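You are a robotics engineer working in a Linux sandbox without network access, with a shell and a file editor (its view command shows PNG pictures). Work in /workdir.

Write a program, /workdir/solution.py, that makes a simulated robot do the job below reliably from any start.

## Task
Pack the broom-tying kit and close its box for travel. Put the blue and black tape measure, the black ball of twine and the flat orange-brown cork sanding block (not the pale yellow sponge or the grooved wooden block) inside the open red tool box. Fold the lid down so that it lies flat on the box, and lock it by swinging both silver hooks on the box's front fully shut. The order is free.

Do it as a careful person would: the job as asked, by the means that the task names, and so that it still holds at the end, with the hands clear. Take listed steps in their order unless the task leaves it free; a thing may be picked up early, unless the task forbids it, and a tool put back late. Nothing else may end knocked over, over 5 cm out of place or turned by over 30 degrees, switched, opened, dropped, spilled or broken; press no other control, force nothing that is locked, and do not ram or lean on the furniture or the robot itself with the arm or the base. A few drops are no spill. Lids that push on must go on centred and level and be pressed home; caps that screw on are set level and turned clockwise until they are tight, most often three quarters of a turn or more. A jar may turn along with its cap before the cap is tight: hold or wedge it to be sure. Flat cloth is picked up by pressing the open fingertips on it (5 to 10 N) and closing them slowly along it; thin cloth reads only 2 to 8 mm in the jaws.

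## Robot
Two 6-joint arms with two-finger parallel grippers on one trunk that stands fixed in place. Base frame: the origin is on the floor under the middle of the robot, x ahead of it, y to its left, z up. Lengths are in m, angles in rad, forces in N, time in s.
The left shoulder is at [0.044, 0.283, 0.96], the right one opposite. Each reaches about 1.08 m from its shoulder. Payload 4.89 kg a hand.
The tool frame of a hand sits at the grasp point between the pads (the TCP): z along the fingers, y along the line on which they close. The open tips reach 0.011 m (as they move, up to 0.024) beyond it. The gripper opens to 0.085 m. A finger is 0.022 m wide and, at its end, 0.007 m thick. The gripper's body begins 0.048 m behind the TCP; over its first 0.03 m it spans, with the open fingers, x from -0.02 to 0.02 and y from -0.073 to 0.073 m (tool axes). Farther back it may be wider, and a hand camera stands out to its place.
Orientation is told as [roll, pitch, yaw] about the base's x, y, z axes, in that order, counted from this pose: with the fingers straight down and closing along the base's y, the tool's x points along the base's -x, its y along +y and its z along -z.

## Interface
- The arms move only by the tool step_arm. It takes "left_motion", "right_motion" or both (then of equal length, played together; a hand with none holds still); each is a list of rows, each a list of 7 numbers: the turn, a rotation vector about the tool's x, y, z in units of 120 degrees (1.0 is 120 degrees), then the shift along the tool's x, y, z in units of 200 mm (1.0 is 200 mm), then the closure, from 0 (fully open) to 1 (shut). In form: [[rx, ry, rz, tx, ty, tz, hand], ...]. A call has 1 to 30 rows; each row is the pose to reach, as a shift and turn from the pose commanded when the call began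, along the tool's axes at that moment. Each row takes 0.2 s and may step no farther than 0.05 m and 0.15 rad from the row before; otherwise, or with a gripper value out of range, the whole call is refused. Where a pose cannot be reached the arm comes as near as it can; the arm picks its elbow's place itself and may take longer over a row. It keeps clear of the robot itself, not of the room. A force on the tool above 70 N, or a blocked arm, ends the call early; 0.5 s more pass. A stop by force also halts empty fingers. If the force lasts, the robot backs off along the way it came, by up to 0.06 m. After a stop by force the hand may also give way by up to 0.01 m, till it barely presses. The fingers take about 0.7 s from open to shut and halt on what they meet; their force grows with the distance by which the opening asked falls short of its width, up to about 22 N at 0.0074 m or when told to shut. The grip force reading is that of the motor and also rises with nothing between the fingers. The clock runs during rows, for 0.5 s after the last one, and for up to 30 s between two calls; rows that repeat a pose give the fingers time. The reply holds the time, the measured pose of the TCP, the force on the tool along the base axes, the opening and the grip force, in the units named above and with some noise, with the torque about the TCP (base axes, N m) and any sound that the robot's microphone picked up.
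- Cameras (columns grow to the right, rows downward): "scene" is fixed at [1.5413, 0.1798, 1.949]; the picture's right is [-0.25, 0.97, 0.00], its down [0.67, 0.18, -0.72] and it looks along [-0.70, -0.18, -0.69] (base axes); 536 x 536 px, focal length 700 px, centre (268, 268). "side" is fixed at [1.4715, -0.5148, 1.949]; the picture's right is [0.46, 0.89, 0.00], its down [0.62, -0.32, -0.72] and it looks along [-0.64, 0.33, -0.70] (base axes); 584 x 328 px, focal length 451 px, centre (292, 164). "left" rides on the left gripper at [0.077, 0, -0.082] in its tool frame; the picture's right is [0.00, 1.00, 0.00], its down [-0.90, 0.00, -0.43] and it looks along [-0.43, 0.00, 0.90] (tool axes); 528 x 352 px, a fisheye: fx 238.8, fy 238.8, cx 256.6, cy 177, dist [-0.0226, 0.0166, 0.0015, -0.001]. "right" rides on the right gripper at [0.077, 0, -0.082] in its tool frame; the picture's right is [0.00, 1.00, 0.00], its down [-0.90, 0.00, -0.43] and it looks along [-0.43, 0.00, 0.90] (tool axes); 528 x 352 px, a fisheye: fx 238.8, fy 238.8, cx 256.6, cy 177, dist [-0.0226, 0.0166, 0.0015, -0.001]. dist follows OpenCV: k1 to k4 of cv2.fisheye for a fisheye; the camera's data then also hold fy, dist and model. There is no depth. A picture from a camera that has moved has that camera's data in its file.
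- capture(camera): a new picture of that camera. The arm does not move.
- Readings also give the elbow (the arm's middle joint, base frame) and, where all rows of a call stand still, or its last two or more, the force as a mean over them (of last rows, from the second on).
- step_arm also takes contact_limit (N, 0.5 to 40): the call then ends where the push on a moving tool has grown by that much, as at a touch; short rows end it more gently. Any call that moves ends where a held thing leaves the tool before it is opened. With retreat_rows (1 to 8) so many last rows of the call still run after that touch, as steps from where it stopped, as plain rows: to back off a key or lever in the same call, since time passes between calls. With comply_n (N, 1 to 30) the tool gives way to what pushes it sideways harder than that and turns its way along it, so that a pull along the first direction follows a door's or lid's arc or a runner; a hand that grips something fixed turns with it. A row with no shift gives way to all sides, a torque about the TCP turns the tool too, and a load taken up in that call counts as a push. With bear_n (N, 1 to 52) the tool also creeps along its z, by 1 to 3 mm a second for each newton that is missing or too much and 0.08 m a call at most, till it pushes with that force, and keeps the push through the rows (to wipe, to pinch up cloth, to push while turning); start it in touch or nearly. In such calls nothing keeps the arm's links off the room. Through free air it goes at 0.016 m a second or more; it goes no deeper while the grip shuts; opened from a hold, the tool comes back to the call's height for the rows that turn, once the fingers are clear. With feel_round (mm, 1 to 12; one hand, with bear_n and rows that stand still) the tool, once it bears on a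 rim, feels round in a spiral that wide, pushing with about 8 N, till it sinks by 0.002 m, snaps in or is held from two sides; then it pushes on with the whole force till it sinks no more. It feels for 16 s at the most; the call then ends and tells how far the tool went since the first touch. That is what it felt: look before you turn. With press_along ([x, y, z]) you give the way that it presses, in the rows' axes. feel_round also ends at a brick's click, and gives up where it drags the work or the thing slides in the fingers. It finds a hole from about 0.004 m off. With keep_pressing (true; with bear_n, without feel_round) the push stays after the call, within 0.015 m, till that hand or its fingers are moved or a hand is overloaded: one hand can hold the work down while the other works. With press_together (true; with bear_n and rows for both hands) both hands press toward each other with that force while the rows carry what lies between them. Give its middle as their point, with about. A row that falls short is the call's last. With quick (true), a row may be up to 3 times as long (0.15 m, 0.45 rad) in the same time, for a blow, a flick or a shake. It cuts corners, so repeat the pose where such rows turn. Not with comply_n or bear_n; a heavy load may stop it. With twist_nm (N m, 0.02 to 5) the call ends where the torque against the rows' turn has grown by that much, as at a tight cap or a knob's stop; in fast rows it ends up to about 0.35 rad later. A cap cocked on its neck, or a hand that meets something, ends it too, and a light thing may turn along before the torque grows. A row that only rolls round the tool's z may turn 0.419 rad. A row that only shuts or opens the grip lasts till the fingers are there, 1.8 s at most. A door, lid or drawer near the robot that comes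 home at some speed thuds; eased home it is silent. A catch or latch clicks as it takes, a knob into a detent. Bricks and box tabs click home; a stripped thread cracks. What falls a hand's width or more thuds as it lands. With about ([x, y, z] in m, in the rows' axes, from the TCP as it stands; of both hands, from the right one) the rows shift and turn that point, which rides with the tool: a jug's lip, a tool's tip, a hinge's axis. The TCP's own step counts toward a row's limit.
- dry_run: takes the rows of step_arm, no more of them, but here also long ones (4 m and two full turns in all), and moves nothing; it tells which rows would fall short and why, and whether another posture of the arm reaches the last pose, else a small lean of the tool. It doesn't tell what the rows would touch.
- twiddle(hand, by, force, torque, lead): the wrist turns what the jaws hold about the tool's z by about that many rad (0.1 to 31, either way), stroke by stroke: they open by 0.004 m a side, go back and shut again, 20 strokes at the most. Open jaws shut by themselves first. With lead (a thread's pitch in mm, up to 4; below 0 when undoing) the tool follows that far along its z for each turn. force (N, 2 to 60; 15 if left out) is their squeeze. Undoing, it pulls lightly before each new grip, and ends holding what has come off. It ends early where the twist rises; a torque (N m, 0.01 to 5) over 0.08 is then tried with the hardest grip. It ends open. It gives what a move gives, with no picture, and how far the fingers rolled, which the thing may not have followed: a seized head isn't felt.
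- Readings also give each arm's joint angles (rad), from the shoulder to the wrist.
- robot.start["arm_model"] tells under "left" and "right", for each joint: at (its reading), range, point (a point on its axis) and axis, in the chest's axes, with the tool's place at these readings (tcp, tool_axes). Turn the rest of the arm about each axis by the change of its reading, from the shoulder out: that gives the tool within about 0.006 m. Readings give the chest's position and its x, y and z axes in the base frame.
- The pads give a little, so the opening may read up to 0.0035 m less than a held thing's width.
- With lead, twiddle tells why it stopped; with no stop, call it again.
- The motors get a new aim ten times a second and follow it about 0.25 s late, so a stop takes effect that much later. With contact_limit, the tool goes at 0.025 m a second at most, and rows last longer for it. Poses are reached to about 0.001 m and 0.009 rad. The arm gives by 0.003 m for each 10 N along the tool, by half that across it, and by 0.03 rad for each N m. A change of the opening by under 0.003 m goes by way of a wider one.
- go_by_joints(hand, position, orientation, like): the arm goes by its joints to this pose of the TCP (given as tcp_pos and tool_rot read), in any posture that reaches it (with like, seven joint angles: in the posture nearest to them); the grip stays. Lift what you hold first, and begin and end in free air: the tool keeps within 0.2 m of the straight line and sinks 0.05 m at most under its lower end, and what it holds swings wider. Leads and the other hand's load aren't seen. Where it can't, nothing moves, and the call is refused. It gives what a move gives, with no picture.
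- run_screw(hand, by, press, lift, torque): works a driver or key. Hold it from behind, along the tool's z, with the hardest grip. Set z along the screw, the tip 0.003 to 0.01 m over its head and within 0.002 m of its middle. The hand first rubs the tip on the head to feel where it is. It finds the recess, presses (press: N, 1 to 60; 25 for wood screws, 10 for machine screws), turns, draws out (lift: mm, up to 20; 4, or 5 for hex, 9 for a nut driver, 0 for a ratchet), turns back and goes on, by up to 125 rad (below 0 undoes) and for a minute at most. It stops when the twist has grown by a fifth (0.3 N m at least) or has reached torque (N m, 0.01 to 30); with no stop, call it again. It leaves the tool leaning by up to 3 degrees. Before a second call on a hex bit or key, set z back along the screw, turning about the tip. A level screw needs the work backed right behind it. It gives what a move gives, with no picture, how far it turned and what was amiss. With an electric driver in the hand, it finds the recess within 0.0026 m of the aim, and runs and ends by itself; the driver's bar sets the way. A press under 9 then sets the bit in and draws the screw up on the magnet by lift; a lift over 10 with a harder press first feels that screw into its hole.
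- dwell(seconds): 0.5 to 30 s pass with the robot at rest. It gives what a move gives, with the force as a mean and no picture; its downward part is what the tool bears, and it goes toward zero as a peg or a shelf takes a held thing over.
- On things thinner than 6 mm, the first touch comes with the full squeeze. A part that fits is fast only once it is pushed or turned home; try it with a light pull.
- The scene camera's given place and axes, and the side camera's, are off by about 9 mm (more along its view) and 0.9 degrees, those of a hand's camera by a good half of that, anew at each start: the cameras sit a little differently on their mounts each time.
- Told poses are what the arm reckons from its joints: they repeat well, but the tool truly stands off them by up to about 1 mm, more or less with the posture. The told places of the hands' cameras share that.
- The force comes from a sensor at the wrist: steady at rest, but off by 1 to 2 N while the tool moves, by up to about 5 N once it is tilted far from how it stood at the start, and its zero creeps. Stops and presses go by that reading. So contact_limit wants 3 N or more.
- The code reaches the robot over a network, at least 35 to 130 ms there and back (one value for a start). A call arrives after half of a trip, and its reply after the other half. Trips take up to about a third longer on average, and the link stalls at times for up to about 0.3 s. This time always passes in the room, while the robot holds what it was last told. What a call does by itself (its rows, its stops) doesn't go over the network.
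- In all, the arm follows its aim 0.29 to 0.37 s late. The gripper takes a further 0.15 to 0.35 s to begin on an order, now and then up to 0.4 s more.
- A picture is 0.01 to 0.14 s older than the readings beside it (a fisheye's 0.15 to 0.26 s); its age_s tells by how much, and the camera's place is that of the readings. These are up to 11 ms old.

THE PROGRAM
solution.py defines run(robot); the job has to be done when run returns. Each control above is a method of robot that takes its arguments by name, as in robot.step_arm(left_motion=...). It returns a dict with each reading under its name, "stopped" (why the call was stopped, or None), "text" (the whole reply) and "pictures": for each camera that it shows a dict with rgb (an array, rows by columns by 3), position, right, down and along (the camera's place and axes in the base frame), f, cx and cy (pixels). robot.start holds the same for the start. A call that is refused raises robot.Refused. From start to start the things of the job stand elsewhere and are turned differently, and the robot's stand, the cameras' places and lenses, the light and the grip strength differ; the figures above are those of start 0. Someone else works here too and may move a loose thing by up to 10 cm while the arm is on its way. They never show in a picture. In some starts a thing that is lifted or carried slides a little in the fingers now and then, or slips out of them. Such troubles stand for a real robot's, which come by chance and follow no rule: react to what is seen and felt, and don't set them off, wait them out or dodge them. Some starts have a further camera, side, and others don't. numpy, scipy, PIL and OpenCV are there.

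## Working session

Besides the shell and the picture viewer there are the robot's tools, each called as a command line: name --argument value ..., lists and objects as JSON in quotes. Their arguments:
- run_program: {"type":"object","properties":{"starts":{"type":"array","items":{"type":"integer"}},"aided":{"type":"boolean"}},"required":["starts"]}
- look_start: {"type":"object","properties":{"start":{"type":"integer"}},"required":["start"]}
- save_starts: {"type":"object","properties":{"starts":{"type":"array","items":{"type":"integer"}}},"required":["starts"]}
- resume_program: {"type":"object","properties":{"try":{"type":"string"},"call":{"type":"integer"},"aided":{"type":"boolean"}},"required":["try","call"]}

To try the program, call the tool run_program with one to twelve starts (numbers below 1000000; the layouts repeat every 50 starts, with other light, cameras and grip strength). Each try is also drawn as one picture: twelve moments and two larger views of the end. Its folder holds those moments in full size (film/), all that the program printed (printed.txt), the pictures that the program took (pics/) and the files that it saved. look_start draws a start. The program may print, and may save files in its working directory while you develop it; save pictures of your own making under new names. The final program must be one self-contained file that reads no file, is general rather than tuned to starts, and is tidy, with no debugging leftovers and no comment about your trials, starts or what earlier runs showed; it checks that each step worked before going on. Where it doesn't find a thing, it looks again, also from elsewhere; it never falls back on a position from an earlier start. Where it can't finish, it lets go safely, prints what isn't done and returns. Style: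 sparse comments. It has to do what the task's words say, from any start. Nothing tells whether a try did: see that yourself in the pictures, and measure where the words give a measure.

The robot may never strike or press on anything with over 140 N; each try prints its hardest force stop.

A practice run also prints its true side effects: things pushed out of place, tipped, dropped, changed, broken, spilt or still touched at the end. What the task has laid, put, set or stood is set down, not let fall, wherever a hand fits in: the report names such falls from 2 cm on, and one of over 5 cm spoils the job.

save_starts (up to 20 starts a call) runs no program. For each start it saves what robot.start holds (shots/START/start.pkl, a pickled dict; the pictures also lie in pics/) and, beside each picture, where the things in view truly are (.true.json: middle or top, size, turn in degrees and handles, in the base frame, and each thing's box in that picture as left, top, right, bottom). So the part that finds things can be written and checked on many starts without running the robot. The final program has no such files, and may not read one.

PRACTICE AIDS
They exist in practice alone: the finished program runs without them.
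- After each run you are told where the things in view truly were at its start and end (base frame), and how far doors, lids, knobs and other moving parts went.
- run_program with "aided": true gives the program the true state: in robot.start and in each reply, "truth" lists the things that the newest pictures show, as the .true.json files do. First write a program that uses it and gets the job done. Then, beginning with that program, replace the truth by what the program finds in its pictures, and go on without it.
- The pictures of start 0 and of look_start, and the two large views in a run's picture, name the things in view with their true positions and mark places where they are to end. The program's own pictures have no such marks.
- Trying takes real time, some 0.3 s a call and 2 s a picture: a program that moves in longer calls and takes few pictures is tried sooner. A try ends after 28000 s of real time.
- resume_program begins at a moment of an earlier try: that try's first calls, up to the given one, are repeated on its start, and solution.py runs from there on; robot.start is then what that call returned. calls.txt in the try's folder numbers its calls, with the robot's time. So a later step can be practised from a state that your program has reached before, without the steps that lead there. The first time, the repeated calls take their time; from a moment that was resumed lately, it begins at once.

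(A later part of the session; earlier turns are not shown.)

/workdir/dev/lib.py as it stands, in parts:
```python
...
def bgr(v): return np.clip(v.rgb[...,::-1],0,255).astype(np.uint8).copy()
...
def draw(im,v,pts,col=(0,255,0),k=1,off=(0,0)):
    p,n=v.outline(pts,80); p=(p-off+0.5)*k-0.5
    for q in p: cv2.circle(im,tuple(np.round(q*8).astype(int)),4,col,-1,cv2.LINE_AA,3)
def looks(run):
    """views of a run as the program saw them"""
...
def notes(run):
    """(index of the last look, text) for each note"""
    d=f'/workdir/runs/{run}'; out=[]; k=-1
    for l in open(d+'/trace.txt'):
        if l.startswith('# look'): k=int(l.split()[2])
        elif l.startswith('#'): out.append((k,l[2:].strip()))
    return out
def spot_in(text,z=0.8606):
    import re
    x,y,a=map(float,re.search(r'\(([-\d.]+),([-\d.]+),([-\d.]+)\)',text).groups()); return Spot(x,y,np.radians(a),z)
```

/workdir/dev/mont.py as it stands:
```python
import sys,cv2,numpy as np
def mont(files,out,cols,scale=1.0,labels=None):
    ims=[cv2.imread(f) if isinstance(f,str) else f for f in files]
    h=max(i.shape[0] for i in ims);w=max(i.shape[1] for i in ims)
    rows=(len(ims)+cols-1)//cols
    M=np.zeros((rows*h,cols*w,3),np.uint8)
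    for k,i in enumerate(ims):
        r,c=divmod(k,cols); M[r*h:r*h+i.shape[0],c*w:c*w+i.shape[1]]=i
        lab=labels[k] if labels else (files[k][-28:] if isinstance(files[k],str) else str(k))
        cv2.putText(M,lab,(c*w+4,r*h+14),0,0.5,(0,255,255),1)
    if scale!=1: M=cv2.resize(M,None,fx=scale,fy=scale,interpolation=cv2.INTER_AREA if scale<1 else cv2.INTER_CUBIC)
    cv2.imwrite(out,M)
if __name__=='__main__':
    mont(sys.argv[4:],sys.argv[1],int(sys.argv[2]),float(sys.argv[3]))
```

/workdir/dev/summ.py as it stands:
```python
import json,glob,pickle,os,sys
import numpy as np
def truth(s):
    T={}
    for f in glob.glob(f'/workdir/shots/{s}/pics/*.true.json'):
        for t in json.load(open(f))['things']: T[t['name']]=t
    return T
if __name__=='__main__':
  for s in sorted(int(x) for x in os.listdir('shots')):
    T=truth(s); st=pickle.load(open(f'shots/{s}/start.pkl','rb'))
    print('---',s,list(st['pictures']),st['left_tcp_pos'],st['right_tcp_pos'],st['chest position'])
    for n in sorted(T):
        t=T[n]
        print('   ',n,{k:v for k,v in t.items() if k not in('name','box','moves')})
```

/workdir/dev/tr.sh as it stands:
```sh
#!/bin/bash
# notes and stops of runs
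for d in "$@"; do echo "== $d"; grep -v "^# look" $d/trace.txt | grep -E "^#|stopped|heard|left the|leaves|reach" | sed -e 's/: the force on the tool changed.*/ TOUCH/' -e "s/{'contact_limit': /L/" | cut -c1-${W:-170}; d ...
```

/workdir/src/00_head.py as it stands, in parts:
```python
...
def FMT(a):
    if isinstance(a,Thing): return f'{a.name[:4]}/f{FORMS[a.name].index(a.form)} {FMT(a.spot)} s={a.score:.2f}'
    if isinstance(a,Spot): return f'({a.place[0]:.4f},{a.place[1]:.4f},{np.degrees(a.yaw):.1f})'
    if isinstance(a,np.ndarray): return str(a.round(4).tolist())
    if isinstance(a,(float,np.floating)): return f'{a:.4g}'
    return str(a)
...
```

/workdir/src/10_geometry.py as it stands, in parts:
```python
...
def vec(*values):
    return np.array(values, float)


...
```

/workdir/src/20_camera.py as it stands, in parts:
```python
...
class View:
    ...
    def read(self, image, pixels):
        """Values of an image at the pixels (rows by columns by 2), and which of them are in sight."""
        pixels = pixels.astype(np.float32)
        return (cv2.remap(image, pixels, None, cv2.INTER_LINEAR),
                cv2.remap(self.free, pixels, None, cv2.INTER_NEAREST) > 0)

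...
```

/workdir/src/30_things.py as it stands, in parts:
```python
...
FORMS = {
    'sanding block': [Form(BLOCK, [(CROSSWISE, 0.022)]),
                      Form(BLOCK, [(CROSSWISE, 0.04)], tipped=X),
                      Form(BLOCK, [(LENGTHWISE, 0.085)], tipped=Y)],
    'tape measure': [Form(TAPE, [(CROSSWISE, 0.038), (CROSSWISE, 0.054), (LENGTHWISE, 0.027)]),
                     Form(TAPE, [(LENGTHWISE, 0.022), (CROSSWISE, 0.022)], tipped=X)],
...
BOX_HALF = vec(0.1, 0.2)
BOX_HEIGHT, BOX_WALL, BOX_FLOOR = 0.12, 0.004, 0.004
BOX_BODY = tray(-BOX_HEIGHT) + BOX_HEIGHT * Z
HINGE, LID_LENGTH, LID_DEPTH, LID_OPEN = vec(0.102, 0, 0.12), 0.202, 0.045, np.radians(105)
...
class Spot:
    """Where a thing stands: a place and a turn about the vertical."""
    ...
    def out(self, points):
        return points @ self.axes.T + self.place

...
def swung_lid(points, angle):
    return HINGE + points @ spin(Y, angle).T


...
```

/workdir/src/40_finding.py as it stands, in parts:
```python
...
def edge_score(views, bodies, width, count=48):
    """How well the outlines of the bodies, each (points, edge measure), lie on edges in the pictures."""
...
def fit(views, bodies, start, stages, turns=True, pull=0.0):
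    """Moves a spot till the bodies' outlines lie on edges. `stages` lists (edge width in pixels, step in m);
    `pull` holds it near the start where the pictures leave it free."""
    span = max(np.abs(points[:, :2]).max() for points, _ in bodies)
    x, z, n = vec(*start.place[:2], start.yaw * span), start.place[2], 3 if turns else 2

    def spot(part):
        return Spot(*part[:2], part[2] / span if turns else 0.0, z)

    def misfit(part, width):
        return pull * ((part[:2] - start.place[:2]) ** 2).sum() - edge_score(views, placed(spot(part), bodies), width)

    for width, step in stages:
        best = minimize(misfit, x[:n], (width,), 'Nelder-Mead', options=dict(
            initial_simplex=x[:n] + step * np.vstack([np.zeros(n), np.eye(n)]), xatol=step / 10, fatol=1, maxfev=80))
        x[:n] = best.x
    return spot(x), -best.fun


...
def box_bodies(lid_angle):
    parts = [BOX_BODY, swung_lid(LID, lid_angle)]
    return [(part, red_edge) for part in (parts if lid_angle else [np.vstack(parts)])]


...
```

run_program --starts '[0,2,3,4,5,6]'

```text
start 0: the program ran to its end; ended at 900 s after 312 calls; force stops 0; side effects: none; picture: runs/010_start0/film.png
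truly, at the start (base frame, m): tape measure middle [0.7, -0.219, 0.893], turned -70.0 degrees; tool box middle [0.752, 0.15, 0.922], turned -90.0 degrees; ball of twine middle [0.611, -0.476, 0.895], turned 174.0 degrees; sanding block middle [0.811, -0.193, 0.875], turned -99.0 degrees; tool box lid middle [0.914, 0.15, 1.07], turned to 105.0 degrees (shut 0.0, open 105.0); left tool box latch middle [0.642, 0.242, 0.955], turned to 60.0 degrees (shut 0.0, open 60.0); right tool box latch middle [0.642, 0.002, 0.955], turned to 60.0 degrees (shut 0.0, open 60.0); drill chuck middle [0.827, -0.281, 1.058], turned to 0.0 degrees (shut 0.0, open 360.0)
truly, at the end (base frame, m): tape measure middle [0.735, 0.108, 0.897], turned 0.0 degrees; tool box middle [0.752, 0.15, 0.922], turned -90.0 degrees; ball of twine middle [0.748, 0.027, 0.899], turned -52.0 degrees; sanding block middle [0.748, 0.23, 0.879], turned 64.0 degrees; tool box lid middle [0.749, 0.15, 1.017], turned to -0.0 degrees (shut 0.0, open 105.0); left tool box latch middle [0.642, 0.265, 0.974], turned to 0.0 degrees (shut 0.0, open 60.0); right tool box latch middle [0.642, 0.025, 0.974], turned to 0.0 degrees (shut 0.0, open 60.0)
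truly, parts that move: tool box lid turns from 0 (shut) to 105 (open) degrees: 105 at the start, -0 to 105 on the way, -0 at the end; left tool box latch turns from 0 (shut) to 60 (open) degrees: 60 at the start, 0 to 60 on the way, 0 at the end; right tool box latch turns from 0 (shut) to 60 (open) degrees: 60 at the start, -0 to 60 on the way, 0 at the end; drill chuck turns from 0 (shut) to 360 (open) degrees: 0 at the start, 0 to 0 on the way, 0 at the end; drill direction switch slides from -5 (shut) to 5 (open) mm: 5 at the start, 5 to 5 on the way, 5 at the end; drill trigger slides from 0 (shut) to 8 (open) mm: -0 at the start, -0 to -0 on the way, -0 at the end; drill battery release latch turns from 0 (shut) to 14 (open) degrees: -0 at the start, -0 to -0 on the way, -0 at the end; broom head bristles turns from 0 (shut) to 28 (open) degrees: 0.1 at the start, 0.1 to 0.1 on the way, 0.1 at the end
Setback: no free way for the right hand
Setback: no free way for the right hand
Setback: no free way for the right hand
Setback: no free way for the right hand
Setback: no free way for the right hand
Setback: no free way for the right hand
Setback: no free way for the right hand
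Done: packed, closed and locked.

start 2: the program ran to its end; ended at 375 s after 126 calls; force stops 0; side effects: none; picture: runs/010_start2/film.png
truly, at the start (base frame, m): tape measure middle [0.677, -0.236, 0.893], turned 12.0 degrees; tool box middle [0.702, 0.1, 0.922], turned -90.0 degrees; ball of twine middle [0.496, -0.525, 0.895], turned -124.0 degrees; sanding block middle [0.518, -0.133, 0.875], turned -9.0 degrees; tool box lid middle [0.864, 0.1, 1.07], turned to 105.0 degrees (shut 0.0, open 105.0); left tool box latch middle [0.592, 0.192, 0.955], turned to 60.0 degrees (shut 0.0, open 60.0); right tool box latch middle [0.592, -0.048, 0.955], turned to 60.0 degrees (shut 0.0, open 60.0)
truly, at the end (base frame, m): tape measure middle [0.7, 0.079, 0.897], turned 90.0 degrees; tool box middle [0.702, 0.1, 0.922], turned -90.0 degrees; ball of twine middle [0.7, -0.02, 0.899], turned 117.0 degrees; sanding block middle [0.7, 0.199, 0.879], turned 90.0 degrees; tool box lid middle [0.699, 0.1, 1.017], turned to -0.0 degrees (shut 0.0, open 105.0); left tool box latch middle [0.592, 0.215, 0.974], turned to 0.0 degrees (shut 0.0, open 60.0); right tool box latch middle [0.592, -0.025, 0.974], turned to 0.0 degrees (shut 0.0, open 60.0)
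truly, parts that move: tool box lid turns from 0 (shut) to 105 (open) degrees: 105 at the start, -0 to 105 on the way, -0 at the end; left tool box latch turns from 0 (shut) to 60 (open) degrees: 60 at the start, -0 to 60 on the way, 0 at the end; right tool box latch turns from 0 (shut) to 60 (open) degrees: 60 at the start, -0 to 60 on the way, 0 at the end; drill direction switch slides from -5 (shut) to 5 (open) mm: 5 at the start, 5 to 5 on the way, 5 at the end; drill trigger slides from 0 (shut) to 8 (open) mm: -0 at the start, -0 to -0 on the way, -0 at the end; drill chuck turns from 0 (shut) to 360 (open) degrees: 0 at the start, 0 to 0 on the way, 0 at the end; drill battery release latch turns from 0 (shut) to 14 (open) degrees: -0 at the start, -0 to -0 on the way, -0 at the end; broom head bristles turns from 0 (shut) to 28 (open) degrees: 0.1 at the start, 0.1 to 0.1 on the way, 0.1 at the end
Done: packed, closed and locked.

start 3: the program ran to its end; ended at 382 s after 126 calls; force stops 0; side effects: none; picture: runs/010_start3/film.png
truly, at the start (base frame, m): tape measure middle [0.731, -0.111, 0.893], turned 57.0 degrees; tool box middle [0.702, 0.2, 0.922], turned -90.0 degrees; ball of twine middle [0.508, -0.265, 0.895], turned -175.0 degrees; sanding block middle [0.561, -0.111, 0.875], turned 147.0 degrees; tool box lid middle [0.864, 0.2, 1.07], turned to 105.0 degrees (shut 0.0, open 105.0); left tool box latch middle [0.592, 0.292, 0.955], turned to 60.0 degrees (shut 0.0, open 60.0); right tool box latch middle [0.592, 0.052, 0.955], turned to 60.0 degrees (shut 0.0, open 60.0)
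truly, at the end (base frame, m): tape measure middle [0.714, 0.298, 0.897], turned 67.0 degrees; tool box middle [0.702, 0.2, 0.922], turned -90.0 degrees; ball of twine middle [0.7, 0.059, 0.899], turned -145.0 degrees; sanding block middle [0.699, 0.18, 0.879], turned 90.0 degrees; tool box lid middle [0.699, 0.2, 1.017], turned to -0.0 degrees (shut 0.0, open 105.0); left tool box latch middle [0.592, 0.315, 0.974], turned to 0.0 degrees (shut 0.0, open 60.0); right tool box latch middle [0.592, 0.075, 0.974], turned to 0.0 degrees (shut 0.0, open 60.0)
truly, parts that move: tool box lid turns from 0 (shut) to 105 (open) degrees: 105 at the start, -0 to 105 on the way, -0 at the end; left tool box latch turns from 0 (shut) to 60 (open) degrees: 60 at the start, -0 to 60 on the way, 0 at the end; right tool box latch turns from 0 (shut) to 60 (open) degrees: 60 at the start, -0 to 60 on the way, 0 at the end; drill direction switch slides from -5 (shut) to 5 (open) mm: 5 at the start, 5 to 5 on the way, 5 at the end; drill trigger slides from 0 (shut) to 8 (open) mm: -0 at the start, -0 to -0 on the way, -0 at the end; drill chuck turns from 0 (shut) to 360 (open) degrees: 0 at the start, 0 to 0 on the way, 0 at the end; drill battery release latch turns from 0 (shut) to 14 (open) degrees: -0 at the start, -0 to -0 on the way, -0 at the end; broom head bristles turns from 0 (shut) to 28 (open) degrees: 0.1 at the start, 0.1 to 0.1 on the way, 0.1 at the end
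Done: packed, closed and locked.

start 4: the program ran to its end; ended at 520 s after 173 calls; force stops 0; side effects: none; picture: runs/010_start4/film.png
truly, at the start (base frame, m): tape measure middle [0.604, -0.348, 0.893], turned -64.0 degrees; tool box middle [0.752, 0.1, 0.922], turned -90.0 degrees; ball of twine middle [0.677, -0.503, 0.895], turned -45.0 degrees; sanding block middle [0.581, -0.251, 0.875], turned -2.0 degrees; tool box lid middle [0.914, 0.1, 1.07], turned to 105.0 degrees (shut 0.0, open 105.0); left tool box latch middle [0.642, 0.192, 0.955], turned to 60.0 degrees (shut 0.0, open 60.0); right tool box latch middle [0.642, -0.048, 0.955], turned to 60.0 degrees (shut 0.0, open 60.0)
truly, at the end (base frame, m): tape measure middle [0.748, 0.181, 0.897], turned -135.0 degrees; tool box middle [0.752, 0.1, 0.922], turned -90.0 degrees; ball of twine middle [0.75, -0.044, 0.899], turned 90.0 degrees; sanding block middle [0.75, 0.059, 0.879], turned 180.0 degrees; tool box lid middle [0.749, 0.1, 1.017], turned to -0.0 degrees (shut 0.0, open 105.0); left tool box latch middle [0.642, 0.215, 0.974], turned to 0.0 degrees (shut 0.0, open 60.0); right tool box latch middle [0.642, -0.025, 0.974], turned to 0.0 degrees (shut 0.0, open 60.0)
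truly, parts that move: tool box lid turns from 0 (shut) to 105 (open) degrees: 105 at the start, -0 to 105 on the way, -0 at the end; left tool box latch turns from 0 (shut) to 60 (open) degrees: 60 at the start, -0 to 60 on the way, 0 at the end; right tool box latch turns from 0 (shut) to 60 (open) degrees: 60 at the start, -0 to 60 on the way, 0 at the end; drill chuck turns from 0 (shut) to 360 (open) degrees: 0 at the start, 0 to 0 on the way, 0 at the end; drill trigger slides from 0 (shut) to 8 (open) mm: -0 at the start, -0 to -0 on the way, -0 at the end; drill direction switch slides from -5 (shut) to 5 (open) mm: 5 at the start, 5 to 5 on the way, 5 at the end; drill battery release latch turns from 0 (shut) to 14 (open) degrees: -0 at the start, -0 to -0 on the way, -0 at the end; broom head bristles turns from 0 (shut) to 28 (open) degrees: 0.1 at the start, 0.1 to 0.1 on the way, 0.1 at the end
Setback: the fingers did not close on the sanding block
Done: packed, closed and locked.

start 5: the program ran to its end; ended at 746 s after 266 calls; force stops 0; side effects: none; picture: runs/010_start5/film.png
truly, at the start (base frame, m): tape measure middle [0.732, -0.261, 0.893], turned 104.0 degrees; tool box middle [0.752, 0.1, 0.922], turned -90.0 degrees; ball of twine middle [0.65, -0.412, 0.895], turned -122.0 degrees; sanding block middle [0.823, -0.194, 0.875], turned 83.0 degrees; tool box lid middle [0.914, 0.1, 1.07], turned to 105.0 degrees (shut 0.0, open 105.0); left tool box latch middle [0.642, 0.192, 0.955], turned to 60.0 degrees (shut 0.0, open 60.0); right tool box latch middle [0.642, -0.048, 0.955], turned to 60.0 degrees (shut 0.0, open 60.0)
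truly, at the end (base frame, m): tape measure middle [0.748, 0.039, 0.897], turned -180.0 degrees; tool box middle [0.752, 0.1, 0.922], turned -90.0 degrees; ball of twine middle [0.75, -0.046, 0.899], turned 35.0 degrees; sanding block middle [0.731, 0.139, 0.879], turned -180.0 degrees; tool box lid middle [0.749, 0.1, 1.017], turned to -0.0 degrees (shut 0.0, open 105.0); left tool box latch middle [0.642, 0.215, 0.974], turned to 0.0 degrees (shut 0.0, open 60.0); right tool box latch middle [0.642, -0.025, 0.974], turned to 0.0 degrees (shut 0.0, open 60.0)
truly, parts that move: tool box lid turns from 0 (shut) to 105 (open) degrees: 105 at the start, -0 to 105 on the way, -0 at the end; left tool box latch turns from 0 (shut) to 60 (open) degrees: 60 at the start, -0 to 60 on the way, 0 at the end; right tool box latch turns from 0 (shut) to 60 (open) degrees: 60 at the start, -0 to 60 on the way, 0 at the end; drill chuck turns from 0 (shut) to 360 (open) degrees: 0 at the start, 0 to 0 on the way, 0 at the end; drill trigger slides from 0 (shut) to 8 (open) mm: -0 at the start, -0 to -0 on the way, -0 at the end; drill battery release latch turns from 0 (shut) to 14 (open) degrees: -0 at the start, -0 to -0 on the way, -0 at the end; drill direction switch slides from -5 (shut) to 5 (open) mm: 5 at the start, 5 to 5 on the way, 5 at the end
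Setback: the ball of twine slipped out of the fingers
Setback: the ball of twine slipped out of the fingers
Missed a viewpoint: no free way for the left hand
Missed a viewpoint: no free way for the left hand
Missed a viewpoint: no free way for the left hand
Setback: the right hook is not fully shut
Done: packed, closed and locked.

start 6: the program ran to its end; ended at 511 s after 174 calls; force stops 0; side effects: none; picture: runs/010_start6/film.png
truly, at the start (base frame, m): tape measure middle [0.597, -0.132, 0.893], turned -13.0 degrees; tool box middle [0.652, 0.2, 0.922], turned -90.0 degrees; ball of twine middle [0.55, -0.267, 0.895], turned 84.0 degrees; sanding block middle [0.447, -0.04, 0.875], turned 95.0 degrees; tool box lid middle [0.814, 0.2, 1.07], turned to 105.0 degrees (shut 0.0, open 105.0); left tool box latch middle [0.542, 0.292, 0.955], turned to 60.0 degrees (shut 0.0, open 60.0); right tool box latch middle [0.542, 0.052, 0.955], turned to 60.0 degrees (shut 0.0, open 60.0)
truly, at the end (base frame, m): tape measure middle [0.679, 0.141, 0.897], turned 0.0 degrees; tool box middle [0.652, 0.2, 0.922], turned -90.0 degrees; ball of twine middle [0.649, 0.061, 0.899], turned 27.0 degrees; sanding block middle [0.65, 0.26, 0.879], turned 90.0 degrees; tool box lid middle [0.649, 0.2, 1.017], turned to -0.0 degrees (shut 0.0, open 105.0); left tool box latch middle [0.542, 0.315, 0.974], turned to 0.0 degrees (shut 0.0, open 60.0); right tool box latch middle [0.542, 0.075, 0.974], turned to 0.0 degrees (shut 0.0, open 60.0)
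truly, parts that move: tool box lid turns from 0 (shut) to 105 (open) degrees: 105 at the start, -0 to 105 on the way, -0 at the end; left tool box latch turns from 0 (shut) to 60 (open) degrees: 60 at the start, -0 to 60 on the way, 0 at the end; right tool box latch turns from 0 (shut) to 60 (open) degrees: 60 at the start, -0 to 60 on the way, 0 at the end; drill direction switch slides from -5 (shut) to 5 (open) mm: 5 at the start, 5 to 5 on the way, 5 at the end; drill trigger slides from 0 (shut) to 8 (open) mm: -0 at the start, -0 to -0 on the way, -0 at the end; drill chuck turns from 0 (shut) to 360 (open) degrees: 0 at the start, 0 to 0 on the way, 0 at the end; drill battery release latch turns from 0 (shut) to 14 (open) degrees: -0 at the start, -0 to -0 on the way, -0 at the end; broom head bristles turns from 0 (shut) to 28 (open) degrees: 0.1 at the start, 0.1 to 0.1 on the way, 0.1 at the end
Setback: the tape measure slipped out of the fingers
Done: packed, closed and locked.
```

```bash
cd /workdir; W=200 dev/tr.sh runs/010_start0 | grep -v "^# box\|^# drill\|^# found" | head -50; W=230 dev/tr.sh runs/010_start4 | sed -n 5,30p
```

```text
== runs/010_start0
# calibrated 0.8607 1433
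# plan sanding block right 2.229 0.062 0.085 -30 0.01618
# SETBACK no free way for the right hand
# plan sanding block right 1.977 0.062 0.085 -21 0.008553
# SETBACK no free way for the right hand
# plan sanding block right 2.225 0.062 0.085 -30 0.01625
# SETBACK no free way for the right hand
# plan sanding block right 2.281 0.062 0.085 -30 0.01518
# SETBACK no free way for the right hand
# plan sanding block right 2.252 0.062 0.085 -30 0.0157
# SETBACK no free way for the right hand
# plan sanding block right 2.229 0.062 0.085 -30 0.01617
# SETBACK no free way for the right hand
# plan sanding block right 1.979 0.062 0.085 -21 0.008542
# SETBACK no free way for the right hand
# plan sanding block right 2.316 0.062 0.085 -30 0.01454
# check sand/f0 (0.8095,-0.1931,81.5) s=0.68
    633.3 r [0.7586, 0.2516, 0.892] [0.0, -0.524, 1.182] F [-0.2, -2.3, 0.1] w 0.0639 21.1 L3.5} stopped in row 19 (right hand) TOUCH
# set down [-0.0, 0.0001, 0.0007]
# check sand/f0 (0.7457,0.2296,-116.3) s=0.68
# plan tape measure right 0.3594 0.032 0.056 7 0.05183
# check tape/f0 (0.6977,-0.2174,110.8) s=0.66
    679.4 r [0.7341, 0.109, 0.9022] [0.0, 0.124, 3.14] F [-2.0, 0.8, -3.6] w 0.032 21.8 L3.5} stopped in row 20 (right hand) TOUCH
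# set down [-0.0002, -0.0003, -0.0005]
# check tape/f0 (0.7335,0.1074,180.0) s=0.49
# plan ball of twine right 0.1582 0.07467 0.085 0 0.09396
# check ball/f0 (0.6115,-0.4776,0.0) s=0.61
# plan ball of twine right 0.1537 0.07467 0.085 0 0.09093
# check ball/f0 (0.6112,-0.4780,0.0) s=0.62
    739.6 r [0.7484, 0.0294, 0.8986] [-0.005, -0.004, -1.569] F [-0.1, 0.0, -0.3] w 0.0729 21.7 L3.5} stopped in row 20 (right hand) TOUCH
# set down [-0.0008, 0.0001, -0.0001]
# check ball/f0 (0.7469,0.0264,0.0) s=0.69
    803.8 l [0.6624, 0.1474, 1.0222] [-0.96, 0.003, 1.586] F [-0.7, -1.9, 0.4] w 0.0851 0.1   heard: thud
    861.3 r [0.6178, 0.0064, 1.0123] [0.035, -0.78, -0.031] F [-1.7, 0.4, -2.4] w 0.0 17.3 L4} stopped in row 12 (right hand) TOUCH
# hook felt 3
# hook seen 1 [np.float32(0.48481333)]
    884.8 r [0.6182, 0.2465, 1.011] [0.044, -0.778, -0.037] F [-1.3, 0.1, -1.5] w 0.0 16.0 L4} stopped in row 12 (right hand) TOUCH
# hook felt 3
# hook seen 0 [np.float32(0.507499)]
# found sand/f0 (0.5806,-0.2507,-1.5) s=0.74 | next sand/f0 (0.8074,0.5297,93.3) s=0.12
# found tape/f0 (0.6032,-0.3483,116.5) s=0.71 | next tape/f0 (0.5393,0.6727,93.5) s=0.00
# found ball/f0 (0.6743,-0.5010,0.0) s=0.59 | next ball/f0 (0.5717,-0.3221,0.0) s=0.26
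# plan tape measure right 0.2822 0.032 0.056 14 0.03532
# check tape/f0 (0.6037,-0.3478,117.4) s=0.52
# box check (0.7506,0.0965,0.3) 0.2815 1.833
    120.2 r [0.7482, 0.1798, 0.9028] [-0.001, 0.246, -2.36] F [0.2, -0.6, -0.5] w 0.032 36.3 L3.5} stopped in row 18 (right hand) TOUCH
# set down [0.0004, -0.0, 0.0004]
# check tape/f0 (0.7485,0.1814,-314.7) s=0.44
# plan sanding block right 0.5865 0.062 0.085 7 0.08159
# check sand/f0 (0.5803,-0.2501,-1.6) s=0.69
# SETBACK the fingers did not close on the sanding block
# box (0.7479,0.0994,0.2) 0.3373 1.833
# drill (0.8140,-0.4276,84.5) [np.float64(0.47684525747932915)]
# box check (0.7484,0.0980,0.1) 0.3368 1.833
# found sand/f0 (0.6545,-0.2105,-5.6) s=0.74 | next sand/f2 (0.6324,-0.1931,93.3) s=0.20
# found tape/f0 (0.7461,0.1821,43.2) s=0.53 | next tape/f0 (0.9680,0.6176,159.6) s=0.00
# found ball/f0 (0.6746,-0.5004,0.0) s=0.61 | next ball/f0 (0.4654,0.0863,0.0) s=0.19
# plan sanding block right 0.4636 0.062 0.085 14 0.03457
# check sand/f0 (0.6544,-0.2099,-5.3) s=0.69
# box check (0.7495,0.1011,0.3) 0.3051 1.833
    292.9 r [0.7486, 0.0578, 0.8906] [0.005, 0.244, 3.14] F [-0.1, -1.8, 2.1] w 0.0621 36.5 L3.5} stopped in row 18 (right hand) TOUCH
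# set down [0.0001, -0.0002, 0.0005]
# check sand/f0 (0.7513,0.0584,-180.2) s=0.71
# plan ball of twine right 0.4802 0.07467 0.085 -7 0.02961
# check ball/f0 (0.6789,-0.5035,0.0) s=0.65
```

```bash
cd /workdir; W=260 dev/tr.sh runs/010_start5 | grep -v "^# box (\|^# drill" | sed -n 5,70p; W=260 dev/tr.sh runs/010_start6 | grep -B3 -A8 SETBACK
```

```text
# found ball/f0 (0.6492,-0.4147,0.0) s=0.65 | next ball/f0 (0.8296,-0.5719,0.0) s=0.25
# plan sanding block right 1.278 0.062 0.085 7 0.009463
# check sand/f0 (0.8236,-0.1965,83.8) s=0.71
# box check (0.7514,0.0982,-0.2) 0.3592 1.833
    120.4 r [0.7348, 0.1389, 0.8894] [0.0, 0.124, -3.133] F [0.1, -0.8, 1.3] w 0.062 29.7 L3.5} stopped in row 19 (right hand) TOUCH
# set down [-0.0, -0.0004, 0.0004]
# check sand/f0 (0.7328,0.1380,-179.6) s=0.71
# plan tape measure right 0.3968 0.032 0.056 14 0.03897
# check tape/f0 (0.7335,-0.2613,103.9) s=0.68
# box check (0.7516,0.0976,0.1) 0.3758 1.833
    164.6 r [0.7496, 0.0391, 0.9028] [0.003, 0.241, -3.14] F [0.4, 0.1, -0.5] w 0.032 29.9 L3.5} stopped in row 18 (right hand) TOUCH
# set down [-0.0007, -0.0002, 0.0005]
# check tape/f0 (0.7478,0.0380,-177.2) s=0.56
# plan ball of twine right 0.4829 0.07467 0.085 -7 0.03388
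# check ball/f0 (0.6502,-0.4150,0.0) s=0.64
    198.4 r [0.6947, -0.3081, 1.0333] [0.054, 0.021, 1.007] F [-0.1, -0.6, 0.1] w 0.0 24.1  stopped in row 17 (right hand): the held thing left the tool; the commanded pose is now the measured one heard: thud | stopped in row 17 (right hand): the held thing le
# SETBACK the ball of twine slipped out of the fingers
# box check (0.7497,0.1003,0.2) 0.3178 1.833
# found sand/f0 (0.7320,0.1400,0.8) s=0.68 | next sand/f2 (0.7465,0.1389,180.0) s=0.25
# found tape/f0 (0.7493,0.0406,-1.9) s=0.55 | next tape/f0 (0.9624,0.6297,144.9) s=0.01
# found ball/f1 (0.6461,-0.3866,133.6) s=0.65 | next ball/f1 (0.9929,-0.2510,-7.7) s=0.31
# plan ball of twine right 0.4001 0.0756 0.085 -14 0.07535
# check ball/f1 (0.6466,-0.3905,130.5) s=0.64
# plan ball of twine right 0.3996 0.0756 0.085 -14 0.07681
# check ball/f1 (0.6471,-0.3884,129.2) s=0.65
    327.4 r [0.634, -0.4021, 0.9656] [0.0, -0.241, 0.705] F [-0.4, -0.9, 0.1] w 0.0 22.9  stopped in row 12 (right hand): the held thing left the tool; the commanded pose is now the measured one stopped in row 12 (right hand): the held thing left the tool; the
# SETBACK the ball of twine slipped out of the fingers
# box check (0.7504,0.0996,0.4) 0.3266 1.833
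# found sand/f0 (0.7320,0.1400,0.3) s=0.68 | next sand/f2 (0.7462,0.1396,-0.1) s=0.32
# found tape/f0 (0.7487,0.0391,0.2) s=0.56 | next tape/f0 (0.9378,0.6622,141.0) s=0.02
# found ball/f0 (0.6635,-0.3461,0.0) s=0.70 | next ball/f1 (0.7711,-0.4207,127.9) s=0.36
# plan ball of twine right 0.4825 0.07519 0.085 -7 0.05136
# check ball/f0 (0.6632,-0.3502,0.0) s=0.61
# plan ball of twine right 0.4782 0.07519 0.085 -7 0.05115
# check ball/f0 (0.6630,-0.3505,0.0) s=0.61
# box check (0.7514,0.1021,0.6) 0.2513 1.833
    474.9 r [0.7512, -0.0406, 0.8994] [-0.005, -0.124, -1.561] F [0.1, -0.5, 0.5] w 0.0727 29.5 L3.5} stopped in row 18 (right hand) TOUCH
# set down [-0.0003, -0.0002, 0.0011]
# check ball/f0 (0.7506,-0.0482,0.0) s=0.70
# box check (0.7506,0.0995,0.5) 0.328 1.833
# found sand/f0 (0.7316,0.1398,0.4) s=0.66 | next sand/f2 (0.7488,0.1401,4.2) s=0.29
# found tape/f0 (0.7501,0.0393,1.3) s=0.58 | next
# found ball/f0 (0.7524,-0.0458,0.0) s=0.68 | next ball/f0 (0.4543,0.0894,0.0) s=0.57
    532.4 l [0.6631, 0.0984, 1.0207] [-0.957, 0.002, 1.585] F [0.1, 2.0, 2.1] w 0.0853 0.0   heard: thud
# box check (0.7484,0.1048,-0.3) 0.2605 0
    582.0 r [0.6148, -0.0452, 1.0082] [0.236, -0.773, -0.175] F [-0.3, 0.0, 1.5] w 0.0 24.1 L4} stopped in row 4 (right hand) TOUCH
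# hook felt 10
# box check (0.7472,0.0985,-0.1) 0.303 0
# hook seen 1 [np.float32(0.49938795)]
# SETBACK the right hook is not fully shut
# box check (0.7489,0.1044,0.0) 0.2548 0
    707.9 r [0.6157, -0.0453, 1.0082] [0.195, -0.775, -0.142] F [-1.0, -0.3, 2.3] w 0.0 24.6 L4} stopped in row 6 (right hand) TOUCH
# hook felt 9
# box check (0.7475,0.0986,-0.2) 0.3069 0
# hook seen 1 [np.float32(0.51851034)]
    730.4 r [0.6169, 0.1948, 1.0092] [0.192, -0.776, -0.138] F [-1.4, -0.4, 2.6] w 0.0 22.9 L4} stopped in row 6 (right hand) TOUCH
# hook felt 9
# box check (0.7483,0.0985,0.4) 0.3273 0
# hook seen 0 [np.float32(0.5487145)]
# plan tape measure right 0.423 0.032 0.056 14 0.03371
# check tape/f0 (0.5991,-0.1323,165.5) s=0.60
    156.8 r [0.6256, -0.0884, 1.0481] [0.052, 0.066, 0.574] F [-0.4, 0.5, -0.2] w 0.0 19.6  stopped in row 11 (right hand): the held thing left the tool; the commanded pose is now the measured one heard: thud | stopped in row 11 (right hand): the held thing le
# SETBACK the tape measure slipped out of the fingers
# box (0.6513,0.2007,0.0) 0.3086 1.833
# drill (0.7165,-0.3294,83.6) [np.float64(0.48286484395790563)]
# box check (0.6499,0.2001,0.2) 0.3217 1.833
# found sand/f0 (0.6506,0.2612,89.8) s=0.72 | next sand/f2 (0.6352,0.2849,4.7) s=0.26
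# found tape/f0 (0.6497,-0.1242,25.7) s=0.71 | next
# found ball/f0 (0.5501,-0.2673,0.0) s=0.74 | next ball/f0 (0.7106,-0.7835,0.0) s=0.30
# plan tape measure right 0.4639 0.032 0.056 -7 0.03229
# check tape/f0 (0.6502,-0.1251,22.8) s=0.71
```

```bash
cd /workdir; export OMP_NUM_THREADS=1 OPENBLAS_NUM_THREADS=1; grep -v "^# look" runs/010_start5/trace.txt | awk '$1>315 && $1<335 || ($1>528 && $1<565) || ($1>640 && $1<690) || /SETB|box/' | cut -c1-130 | tail -48; cat > dev/t15.py <<'E'
from lib import *
V=looks('010_start5'); N=notes('010_start5')
ks=[(k,t) for k,t in N if t.startswith('box check') and t.endswith(' 0')]
k,t=ks[0]; ims=[]
for v in V[k-2:k+1]:
    im=bgr(v); draw(im,v,spot_in(t).out(box_bodies(0)[0][0]),(0,255,255)); draw(im,v,Spot(0.7495,0.1,0,0.8606).out(box_bodies(0)[0][0])); ims.append(im)
k,t=[(k,t) for k,t in N if '0.4543' in t][0]
for v in V[k-1:k+1]:
    im=bgr(v); draw(im,v,Spot(0.4543,0.0894,0,0.8606).out(FORMS['ball of twine'][0].points)); ims.append(im)
k,t=[(k,t) for k,t in N if t.startswith('check ball/f1')][-1]
im=bgr(V[k]); draw(im,V[k],spot_in(t).out(FORMS['ball of twine'][1].points)); ims.append(im)
mont(ims,'/workdir/view/a.png',3,0.9)
E
python3 dev/t15.py
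```

```text
# box (0.7500,0.0993,0.2) 0.3543 1.833
# box check (0.7514,0.0982,-0.2) 0.3592 1.833
# box check (0.7516,0.0976,0.1) 0.3758 1.833
# SETBACK the ball of twine slipped out of the fingers
# box (0.7496,0.0991,0.4) 0.3502 1.833
# box check (0.7497,0.1003,0.2) 0.3178 1.833
    315.3 r [0.6294, -0.4045, 0.9836] [0.005, -0.246, 0.703] F [-0.6, -0.2, 0.5] w 0.0853 0.0   
    321.0 r [0.6466, -0.3908, 0.8964] [-0.003, -0.244, 0.705] F [-0.6, -0.4, 1.0] w 0.0853 0.0 {'contact_limit': 5}  
    322.0 r [0.6466, -0.3909, 0.8964] [-0.003, -0.246, 0.705] F [-0.7, -0.5, 0.8] w 0.0853 0.1 {'contact_limit': 5}  
    324.5 r [0.6466, -0.3909, 0.8967] [-0.005, -0.246, 0.707] F [-0.6, 0.1, 3.1] w 0.0725 30.0   
    327.4 r [0.634, -0.4021, 0.9656] [0.0, -0.241, 0.705] F [-0.4, -0.9, 0.1] w 0.0 22.9  stopped in row 12 (right hand): the held
    328.8 r [0.6338, -0.4017, 0.9658] [0.0, -0.242, 0.705] F [-0.8, -0.3, 0.2] w 0.0 22.6   
    330.1 r [0.6303, -0.4044, 0.9836] [0.0, -0.242, 0.705] F [-0.3, 0.1, 0.5] w 0.0 22.3   
# SETBACK the ball of twine slipped out of the fingers
    334.5 r [0.4193, -0.6006, 1.2695] [-0.003, -0.002, 0.3] F [0.4, 0.2, -0.3] w 0.0 23.5   
# box (0.7503,0.0992,0.3) 0.3542 1.833
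# box check (0.7504,0.0996,0.4) 0.3266 1.833
# box check (0.7514,0.1021,0.6) 0.2513 1.833
# box check (0.7506,0.0995,0.5) 0.328 1.833
    528.5 l [0.673, 0.099, 1.03] [-0.963, 0.004, 1.58] F [-0.6, 2.0, -1.7] w 0.0853 0.8   
    532.4 l [0.6631, 0.0984, 1.0207] [-0.957, 0.002, 1.585] F [0.1, 2.0, 2.1] w 0.0853 0.0   heard: thud
    534.0 l [0.6218, 0.0973, 1.0491] [-0.958, 0.002, 1.585] F [0.1, 1.9, 1.6] w 0.0853 0.1   
    539.6 l [0.6983, 0.1047, 1.1578] [-0.34, -0.152, 1.222] F [-0.5, 1.2, 0.8] w 0.0853 0.1   
    543.7 l [0.7205, 0.179, 1.2113] [0.003, 0.0, 0.909] F [0.1, 0.2, 0.5] w 0.0853 0.1   
    549.4 l [0.5684, 0.0997, 1.1482] [-0.014, -0.37, 0.08] F [-0.3, 1.7, 1.1] w 0.0853 0.2   
    550.9 l [0.5507, 0.0982, 1.1398] [0.004, -0.396, 0.005] F [0.2, 1.4, 1.5] w 0.0853 0.1   
# box check (0.7484,0.1048,-0.3) 0.2605 0
    556.7 l [0.4865, 0.523, 1.2437] [0.079, -0.037, -0.242] F [0.0, 0.2, 0.9] w 0.0853 0.1   
    559.0 l [0.4186, 0.5795, 1.2685] [0.002, -0.007, -0.3] F [0.2, 0.4, 0.5] w 0.0853 0.1   
    561.3 r [0.4177, -0.5976, 1.2704] [0.002, 0.002, 0.295] F [-0.2, -0.3, 0.3] w 0.0 24.4   
# box check (0.7472,0.0985,-0.1) 0.303 0
# SETBACK the right hook is not fully shut
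    642.4 r [0.62, -0.35, 1.1994] [0.004, 0.001, 1.007] F [-0.2, -0.1, 0.4] w 0.0853 0.1   
    645.2 r [0.55, -0.42, 1.2001] [0.002, 0.003, -0.005] F [0.3, -0.5, 0.4] w 0.0853 0.1   
# box (0.7501,0.0990,0.3) 0.3513 0
    656.4 r [0.4202, -0.5999, 1.2698] [-0.002, -0.005, 0.306] F [-0.4, -0.4, 0.1] w 0.0853 0.1   
    661.9 l [0.7216, 0.1798, 1.2079] [0.007, 0.0, 0.909] F [0.0, 1.1, 0.3] w 0.0853 0.1   
    663.0 l [0.7214, 0.1803, 1.2079] [0.005, 0.002, 0.911] F [0.2, 0.9, 0.3] w 0.0853 0.0   
    667.2 l [0.703, 0.0291, 1.2099] [0.007, -0.002, -0.897] F [0.1, 0.5, 0.1] w 0.0853 0.1   
    672.8 l [0.6223, 0.0642, 1.1842] [0.08, -0.256, -0.295] F [0.0, 1.1, 1.0] w 0.0853 0.0   
    676.1 l [0.5499, 0.0983, 1.1409] [0.004, -0.394, 0.002] F [-0.1, 1.3, 0.9] w 0.0853 0.1   
# box check (0.7489,0.1044,0.0) 0.2548 0
    681.8 l [0.4863, 0.5233, 1.2418] [0.066, -0.035, -0.244] F [0.2, 0.6, 0.2] w 0.0853 0.0   
    684.2 l [0.4186, 0.5798, 1.2678] [-0.003, -0.004, -0.295] F [0.5, 0.0, 0.3] w 0.0853 0.2   
    686.7 r [0.4202, -0.5995, 1.2699] [-0.002, -0.005, 0.305] F [-1.0, 0.1, 0.6] w 0.0 24.3   
# box check (0.7475,0.0986,-0.2) 0.3069 0
# box check (0.7483,0.0985,0.4) 0.3273 0
```

View /workdir/view/a.png

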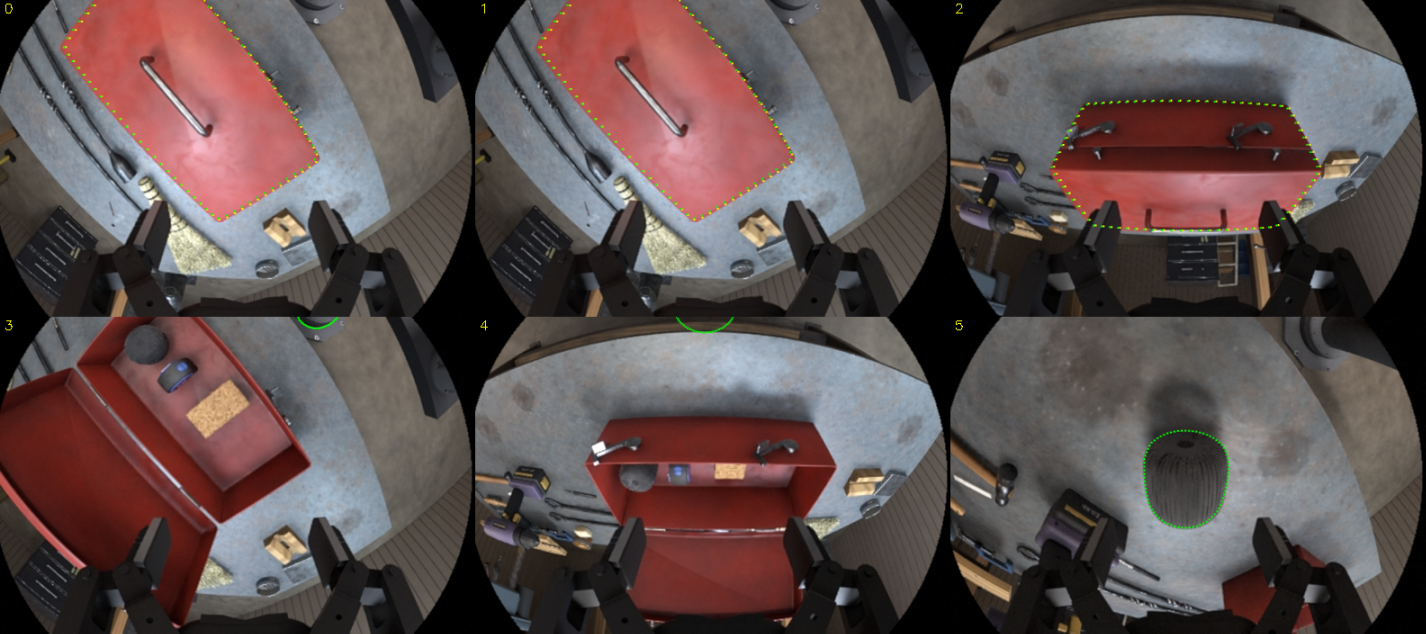

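```bash
cd /workdir; export OMP_NUM_THREADS=1 OPENBLAS_NUM_THREADS=1; cat > dev/t16.py <<'E'
from lib import *
def tray2(half,depth,radius,rv):
    angles=np.linspace(0,np.pi/2,4)
    rings=[(0,0)]+[(radius*(1-np.cos(a)),depth-np.sign(depth)*radius*(1-np.sin(a))) for a in angles]
    return np.array([(*((half-inset-max(rv-inset,0)*(1-vec(np.cos(a),np.sin(a))))*sides),z) for inset,z in rings for a in angles for sides in itertools.product((-1,1),repeat=2)])
D=[]
for r,(x,y) in (('010_start0',(.749,.15)),('010_start2',(.699,.1)),('010_start3',(.699,.2)),('010_start4',(.749,.1)),('010_start5',(.749,.1)),('010_start6',(.649,.2))):
    V=looks(r); N=notes(r); k,t=[(k,t) for k,t in N if t.startswith('box check') and t.endswith(' 0')][0]
    print(r,t); D.append((V[k-2:k+1],V[len(V)-2:],Spot(x+.001,y,0,0.8606)))
def model(p):
    hx,hy,H,r,rv,dx=p
    return np.vstack([BOX_BODY,tray2(vec(hx,hy),H,r,rv)+vec(dx,0,BOX_HEIGHT)])
def sc(p,w=1.5): return np.mean([edge_score(a+b,[(s.out(model(p)),red_edge)],w,96) for a,b,s in D])
p0=vec(0.1,0.2,0.045,0.013,0.013,0); print(sc(p0))
r=minimize(lambda p:-sc(p,2),p0,method='Nelder-Mead',options=dict(initial_simplex=p0+0.003*np.vstack([np.zeros(6),np.diag([1,1,1,-2,-2,1])]),xatol=2e-4,maxfev=400)); print(r.x.round(4),sc(r.x))
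for p in (r.x,vec(0.1,0.2,0.045,0.005,0.007,0),vec(0.1,0.2,0.045,0.003,0.008,0)):
  print(p.round(4),sc(p))
  for a,b,s in D: print('   ',FMT(s),*map(FMT,fit(a,[(model(p),red_edge)],s,((5,0.008),(1.5,0.002)))))
E
python3 dev/t16.py
```

```text
010_start0 box check (0.7507,0.1489,-0.1) 0.3262 0
010_start2 box check (0.6978,0.1005,-0.1) 0.2726 0
010_start3 box check (0.6986,0.2004,-0.2) 0.2827 0
010_start4 box check (0.7481,0.0985,0.3) 0.3084 0
010_start5 box check (0.7484,0.1048,-0.3) 0.2605 0
010_start6 box check (0.6488,0.1984,0.1) 0.2636 0
0.2789677021463662
[ 0.0996  0.199   0.0465  0.0056  0.0096 -0.0014] 0.3466986532248744
[ 0.0996  0.199   0.0465  0.0056  0.0096 -0.0014] 0.3466986532248744
    (0.7500,0.1500,0.0) (0.7514,0.1484,-0.0) 0.3866
    (0.7000,0.1000,0.0) (0.6988,0.0997,0.0) 0.4049
    (0.7000,0.2000,0.0) (0.6995,0.1991,-0.1) 0.4096
    (0.7500,0.1000,0.0) (0.7486,0.0984,0.0) 0.405
    (0.7500,0.1000,0.0) (0.7499,0.1016,0.1) 0.3821
    (0.6500,0.2000,0.0) (0.6496,0.2008,-0.1) 0.3971
[0.1   0.2   0.045 0.005 0.007 0.   ] 0.3230081972986342
    (0.7500,0.1500,0.0) (0.7504,0.1484,-0.1) 0.3893
    (0.7000,0.1000,0.0) (0.6980,0.0997,0.1) 0.407
    (0.7000,0.2000,0.0) (0.6987,0.1991,0.0) 0.4153
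    (0.7500,0.1000,0.0) (0.7479,0.0984,0.1) 0.4078
    (0.7500,0.1000,0.0) (0.7491,0.1018,0.1) 0.3832
    (0.6500,0.2000,0.0) (0.6488,0.2008,0.0) 0.4011
[0.1   0.2   0.045 0.003 0.008 0.   ] 0.31230375562750995
    (0.7500,0.1500,0.0) (0.7501,0.1487,-0.1) 0.3535
    (0.7000,0.1000,0.0) (0.6977,0.0994,0.0) 0.4105
    (0.7000,0.2000,0.0) (0.6986,0.1989,0.0) 0.4129
    (0.7500,0.1000,0.0) (0.7476,0.0978,0.1) 0.3875
    (0.7500,0.1000,0.0) (0.7489,0.1012,0.1) 0.3958
    (0.6500,0.2000,0.0) (0.6486,0.2005,0.0) 0.4007
```

```bash
cd /workdir; export OMP_NUM_THREADS=1 OPENBLAS_NUM_THREADS=1; cat > dev/t17.py <<'E'
from lib import *
src=open('/workdir/dev/t16.py').read(); exec(src[src.index('def tray2'):src.index('D=[]')])
D=[]
for r,(x,y) in (('010_start0',(.75,.15)),('010_start2',(.7,.1)),('010_start3',(.7,.2)),('010_start4',(.75,.1)),('010_start5',(.75,.1)),('010_start6',(.65,.2))):
    V=looks(r); N=notes(r); k,t=[(k,t) for k,t in N if t.startswith('box check') and t.endswith(' 0')][0]
    D.append((V[:10],V[k-5:k-2],V[k-2:k+1],V[len(V)-2:len(V)-1],Spot(x,y,0,0.8606)))
for rb,rl,hl in ((0.013,0.013,0.045),(0.013,0.0055,0.0455),(0.009,0.0055,0.0455),(0.0055,0.0055,0.0455)):
    body=tray2(BOX_HALF,-BOX_HEIGHT,rb,0.01)+BOX_HEIGHT*Z; lid=tray2(BOX_HALF,hl,rl,0.01)-HINGE[0]*X
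    op=[(body,red_edge),(swung_lid(lid,LID_OPEN),red_edge)]; sh=[(np.vstack([body,swung_lid(lid,0)]),red_edge)]
    print(rb,rl)
    for j,m in enumerate((op,op,sh,sh)):
        R=[(fit(d[j],m,d[4],((3,0.003),(1.5,0.002))),d[4]) for d in D]
        e=np.array([np.r_[(b.place-s.place)[:2]*1000,np.degrees(b.yaw),sc] for (b,sc),s in R]); print('   ',j,e.mean(0).round(2),np.abs(e).max(0).round(2))
E
python3 dev/t17.py
```

```text
0.013 0.013
    0 [-0.23 -0.06  0.    0.33] [1.76 1.29 0.5  0.35]
    1 [-0.11 -0.97  0.15  0.32] [1.59 2.15 0.4  0.34]
    2 [-1.05  0.84 -0.19  0.29] [1.76 4.28 0.54 0.32]
    3 [-2.24  0.12 -0.86  0.31] [2.67 1.88 1.23 0.33]
0.013 0.0055
    0 [-0.17  0.08  0.01  0.33] [1.71 1.67 0.38 0.35]
    1 [-0.13 -0.96  0.16  0.33] [1.56 2.24 0.42 0.35]
    2 [-1.31 -0.45  0.03  0.41] [2.29 1.59 0.13 0.42]
    3 [-2.24 -0.06 -0.91  0.32] [2.46 1.67 1.23 0.34]
0.009 0.0055
    0 [0.39 0.32 0.01 0.33] [1.42 2.1  0.47 0.36]
    1 [ 0.19 -0.64  0.07  0.33] [2.54 2.18 0.46 0.35]
    2 [-1.2  -0.4   0.03  0.41] [2.22 1.57 0.12 0.43]
    3 [-0.55  0.1  -0.45  0.33] [1.17 1.71 0.73 0.35]
0.0055 0.0055
    0 [ 1.14  0.52 -0.02  0.32] [2.68 2.67 0.48 0.36]
    1 [ 0.41 -0.59  0.04  0.34] [2.96 2.14 0.53 0.36]
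    2 [-1.03 -0.39  0.06  0.41] [1.99 1.57 0.18 0.43]
    3 [ 1.06  0.22 -0.1   0.34] [1.66 1.8  0.28 0.35]
```

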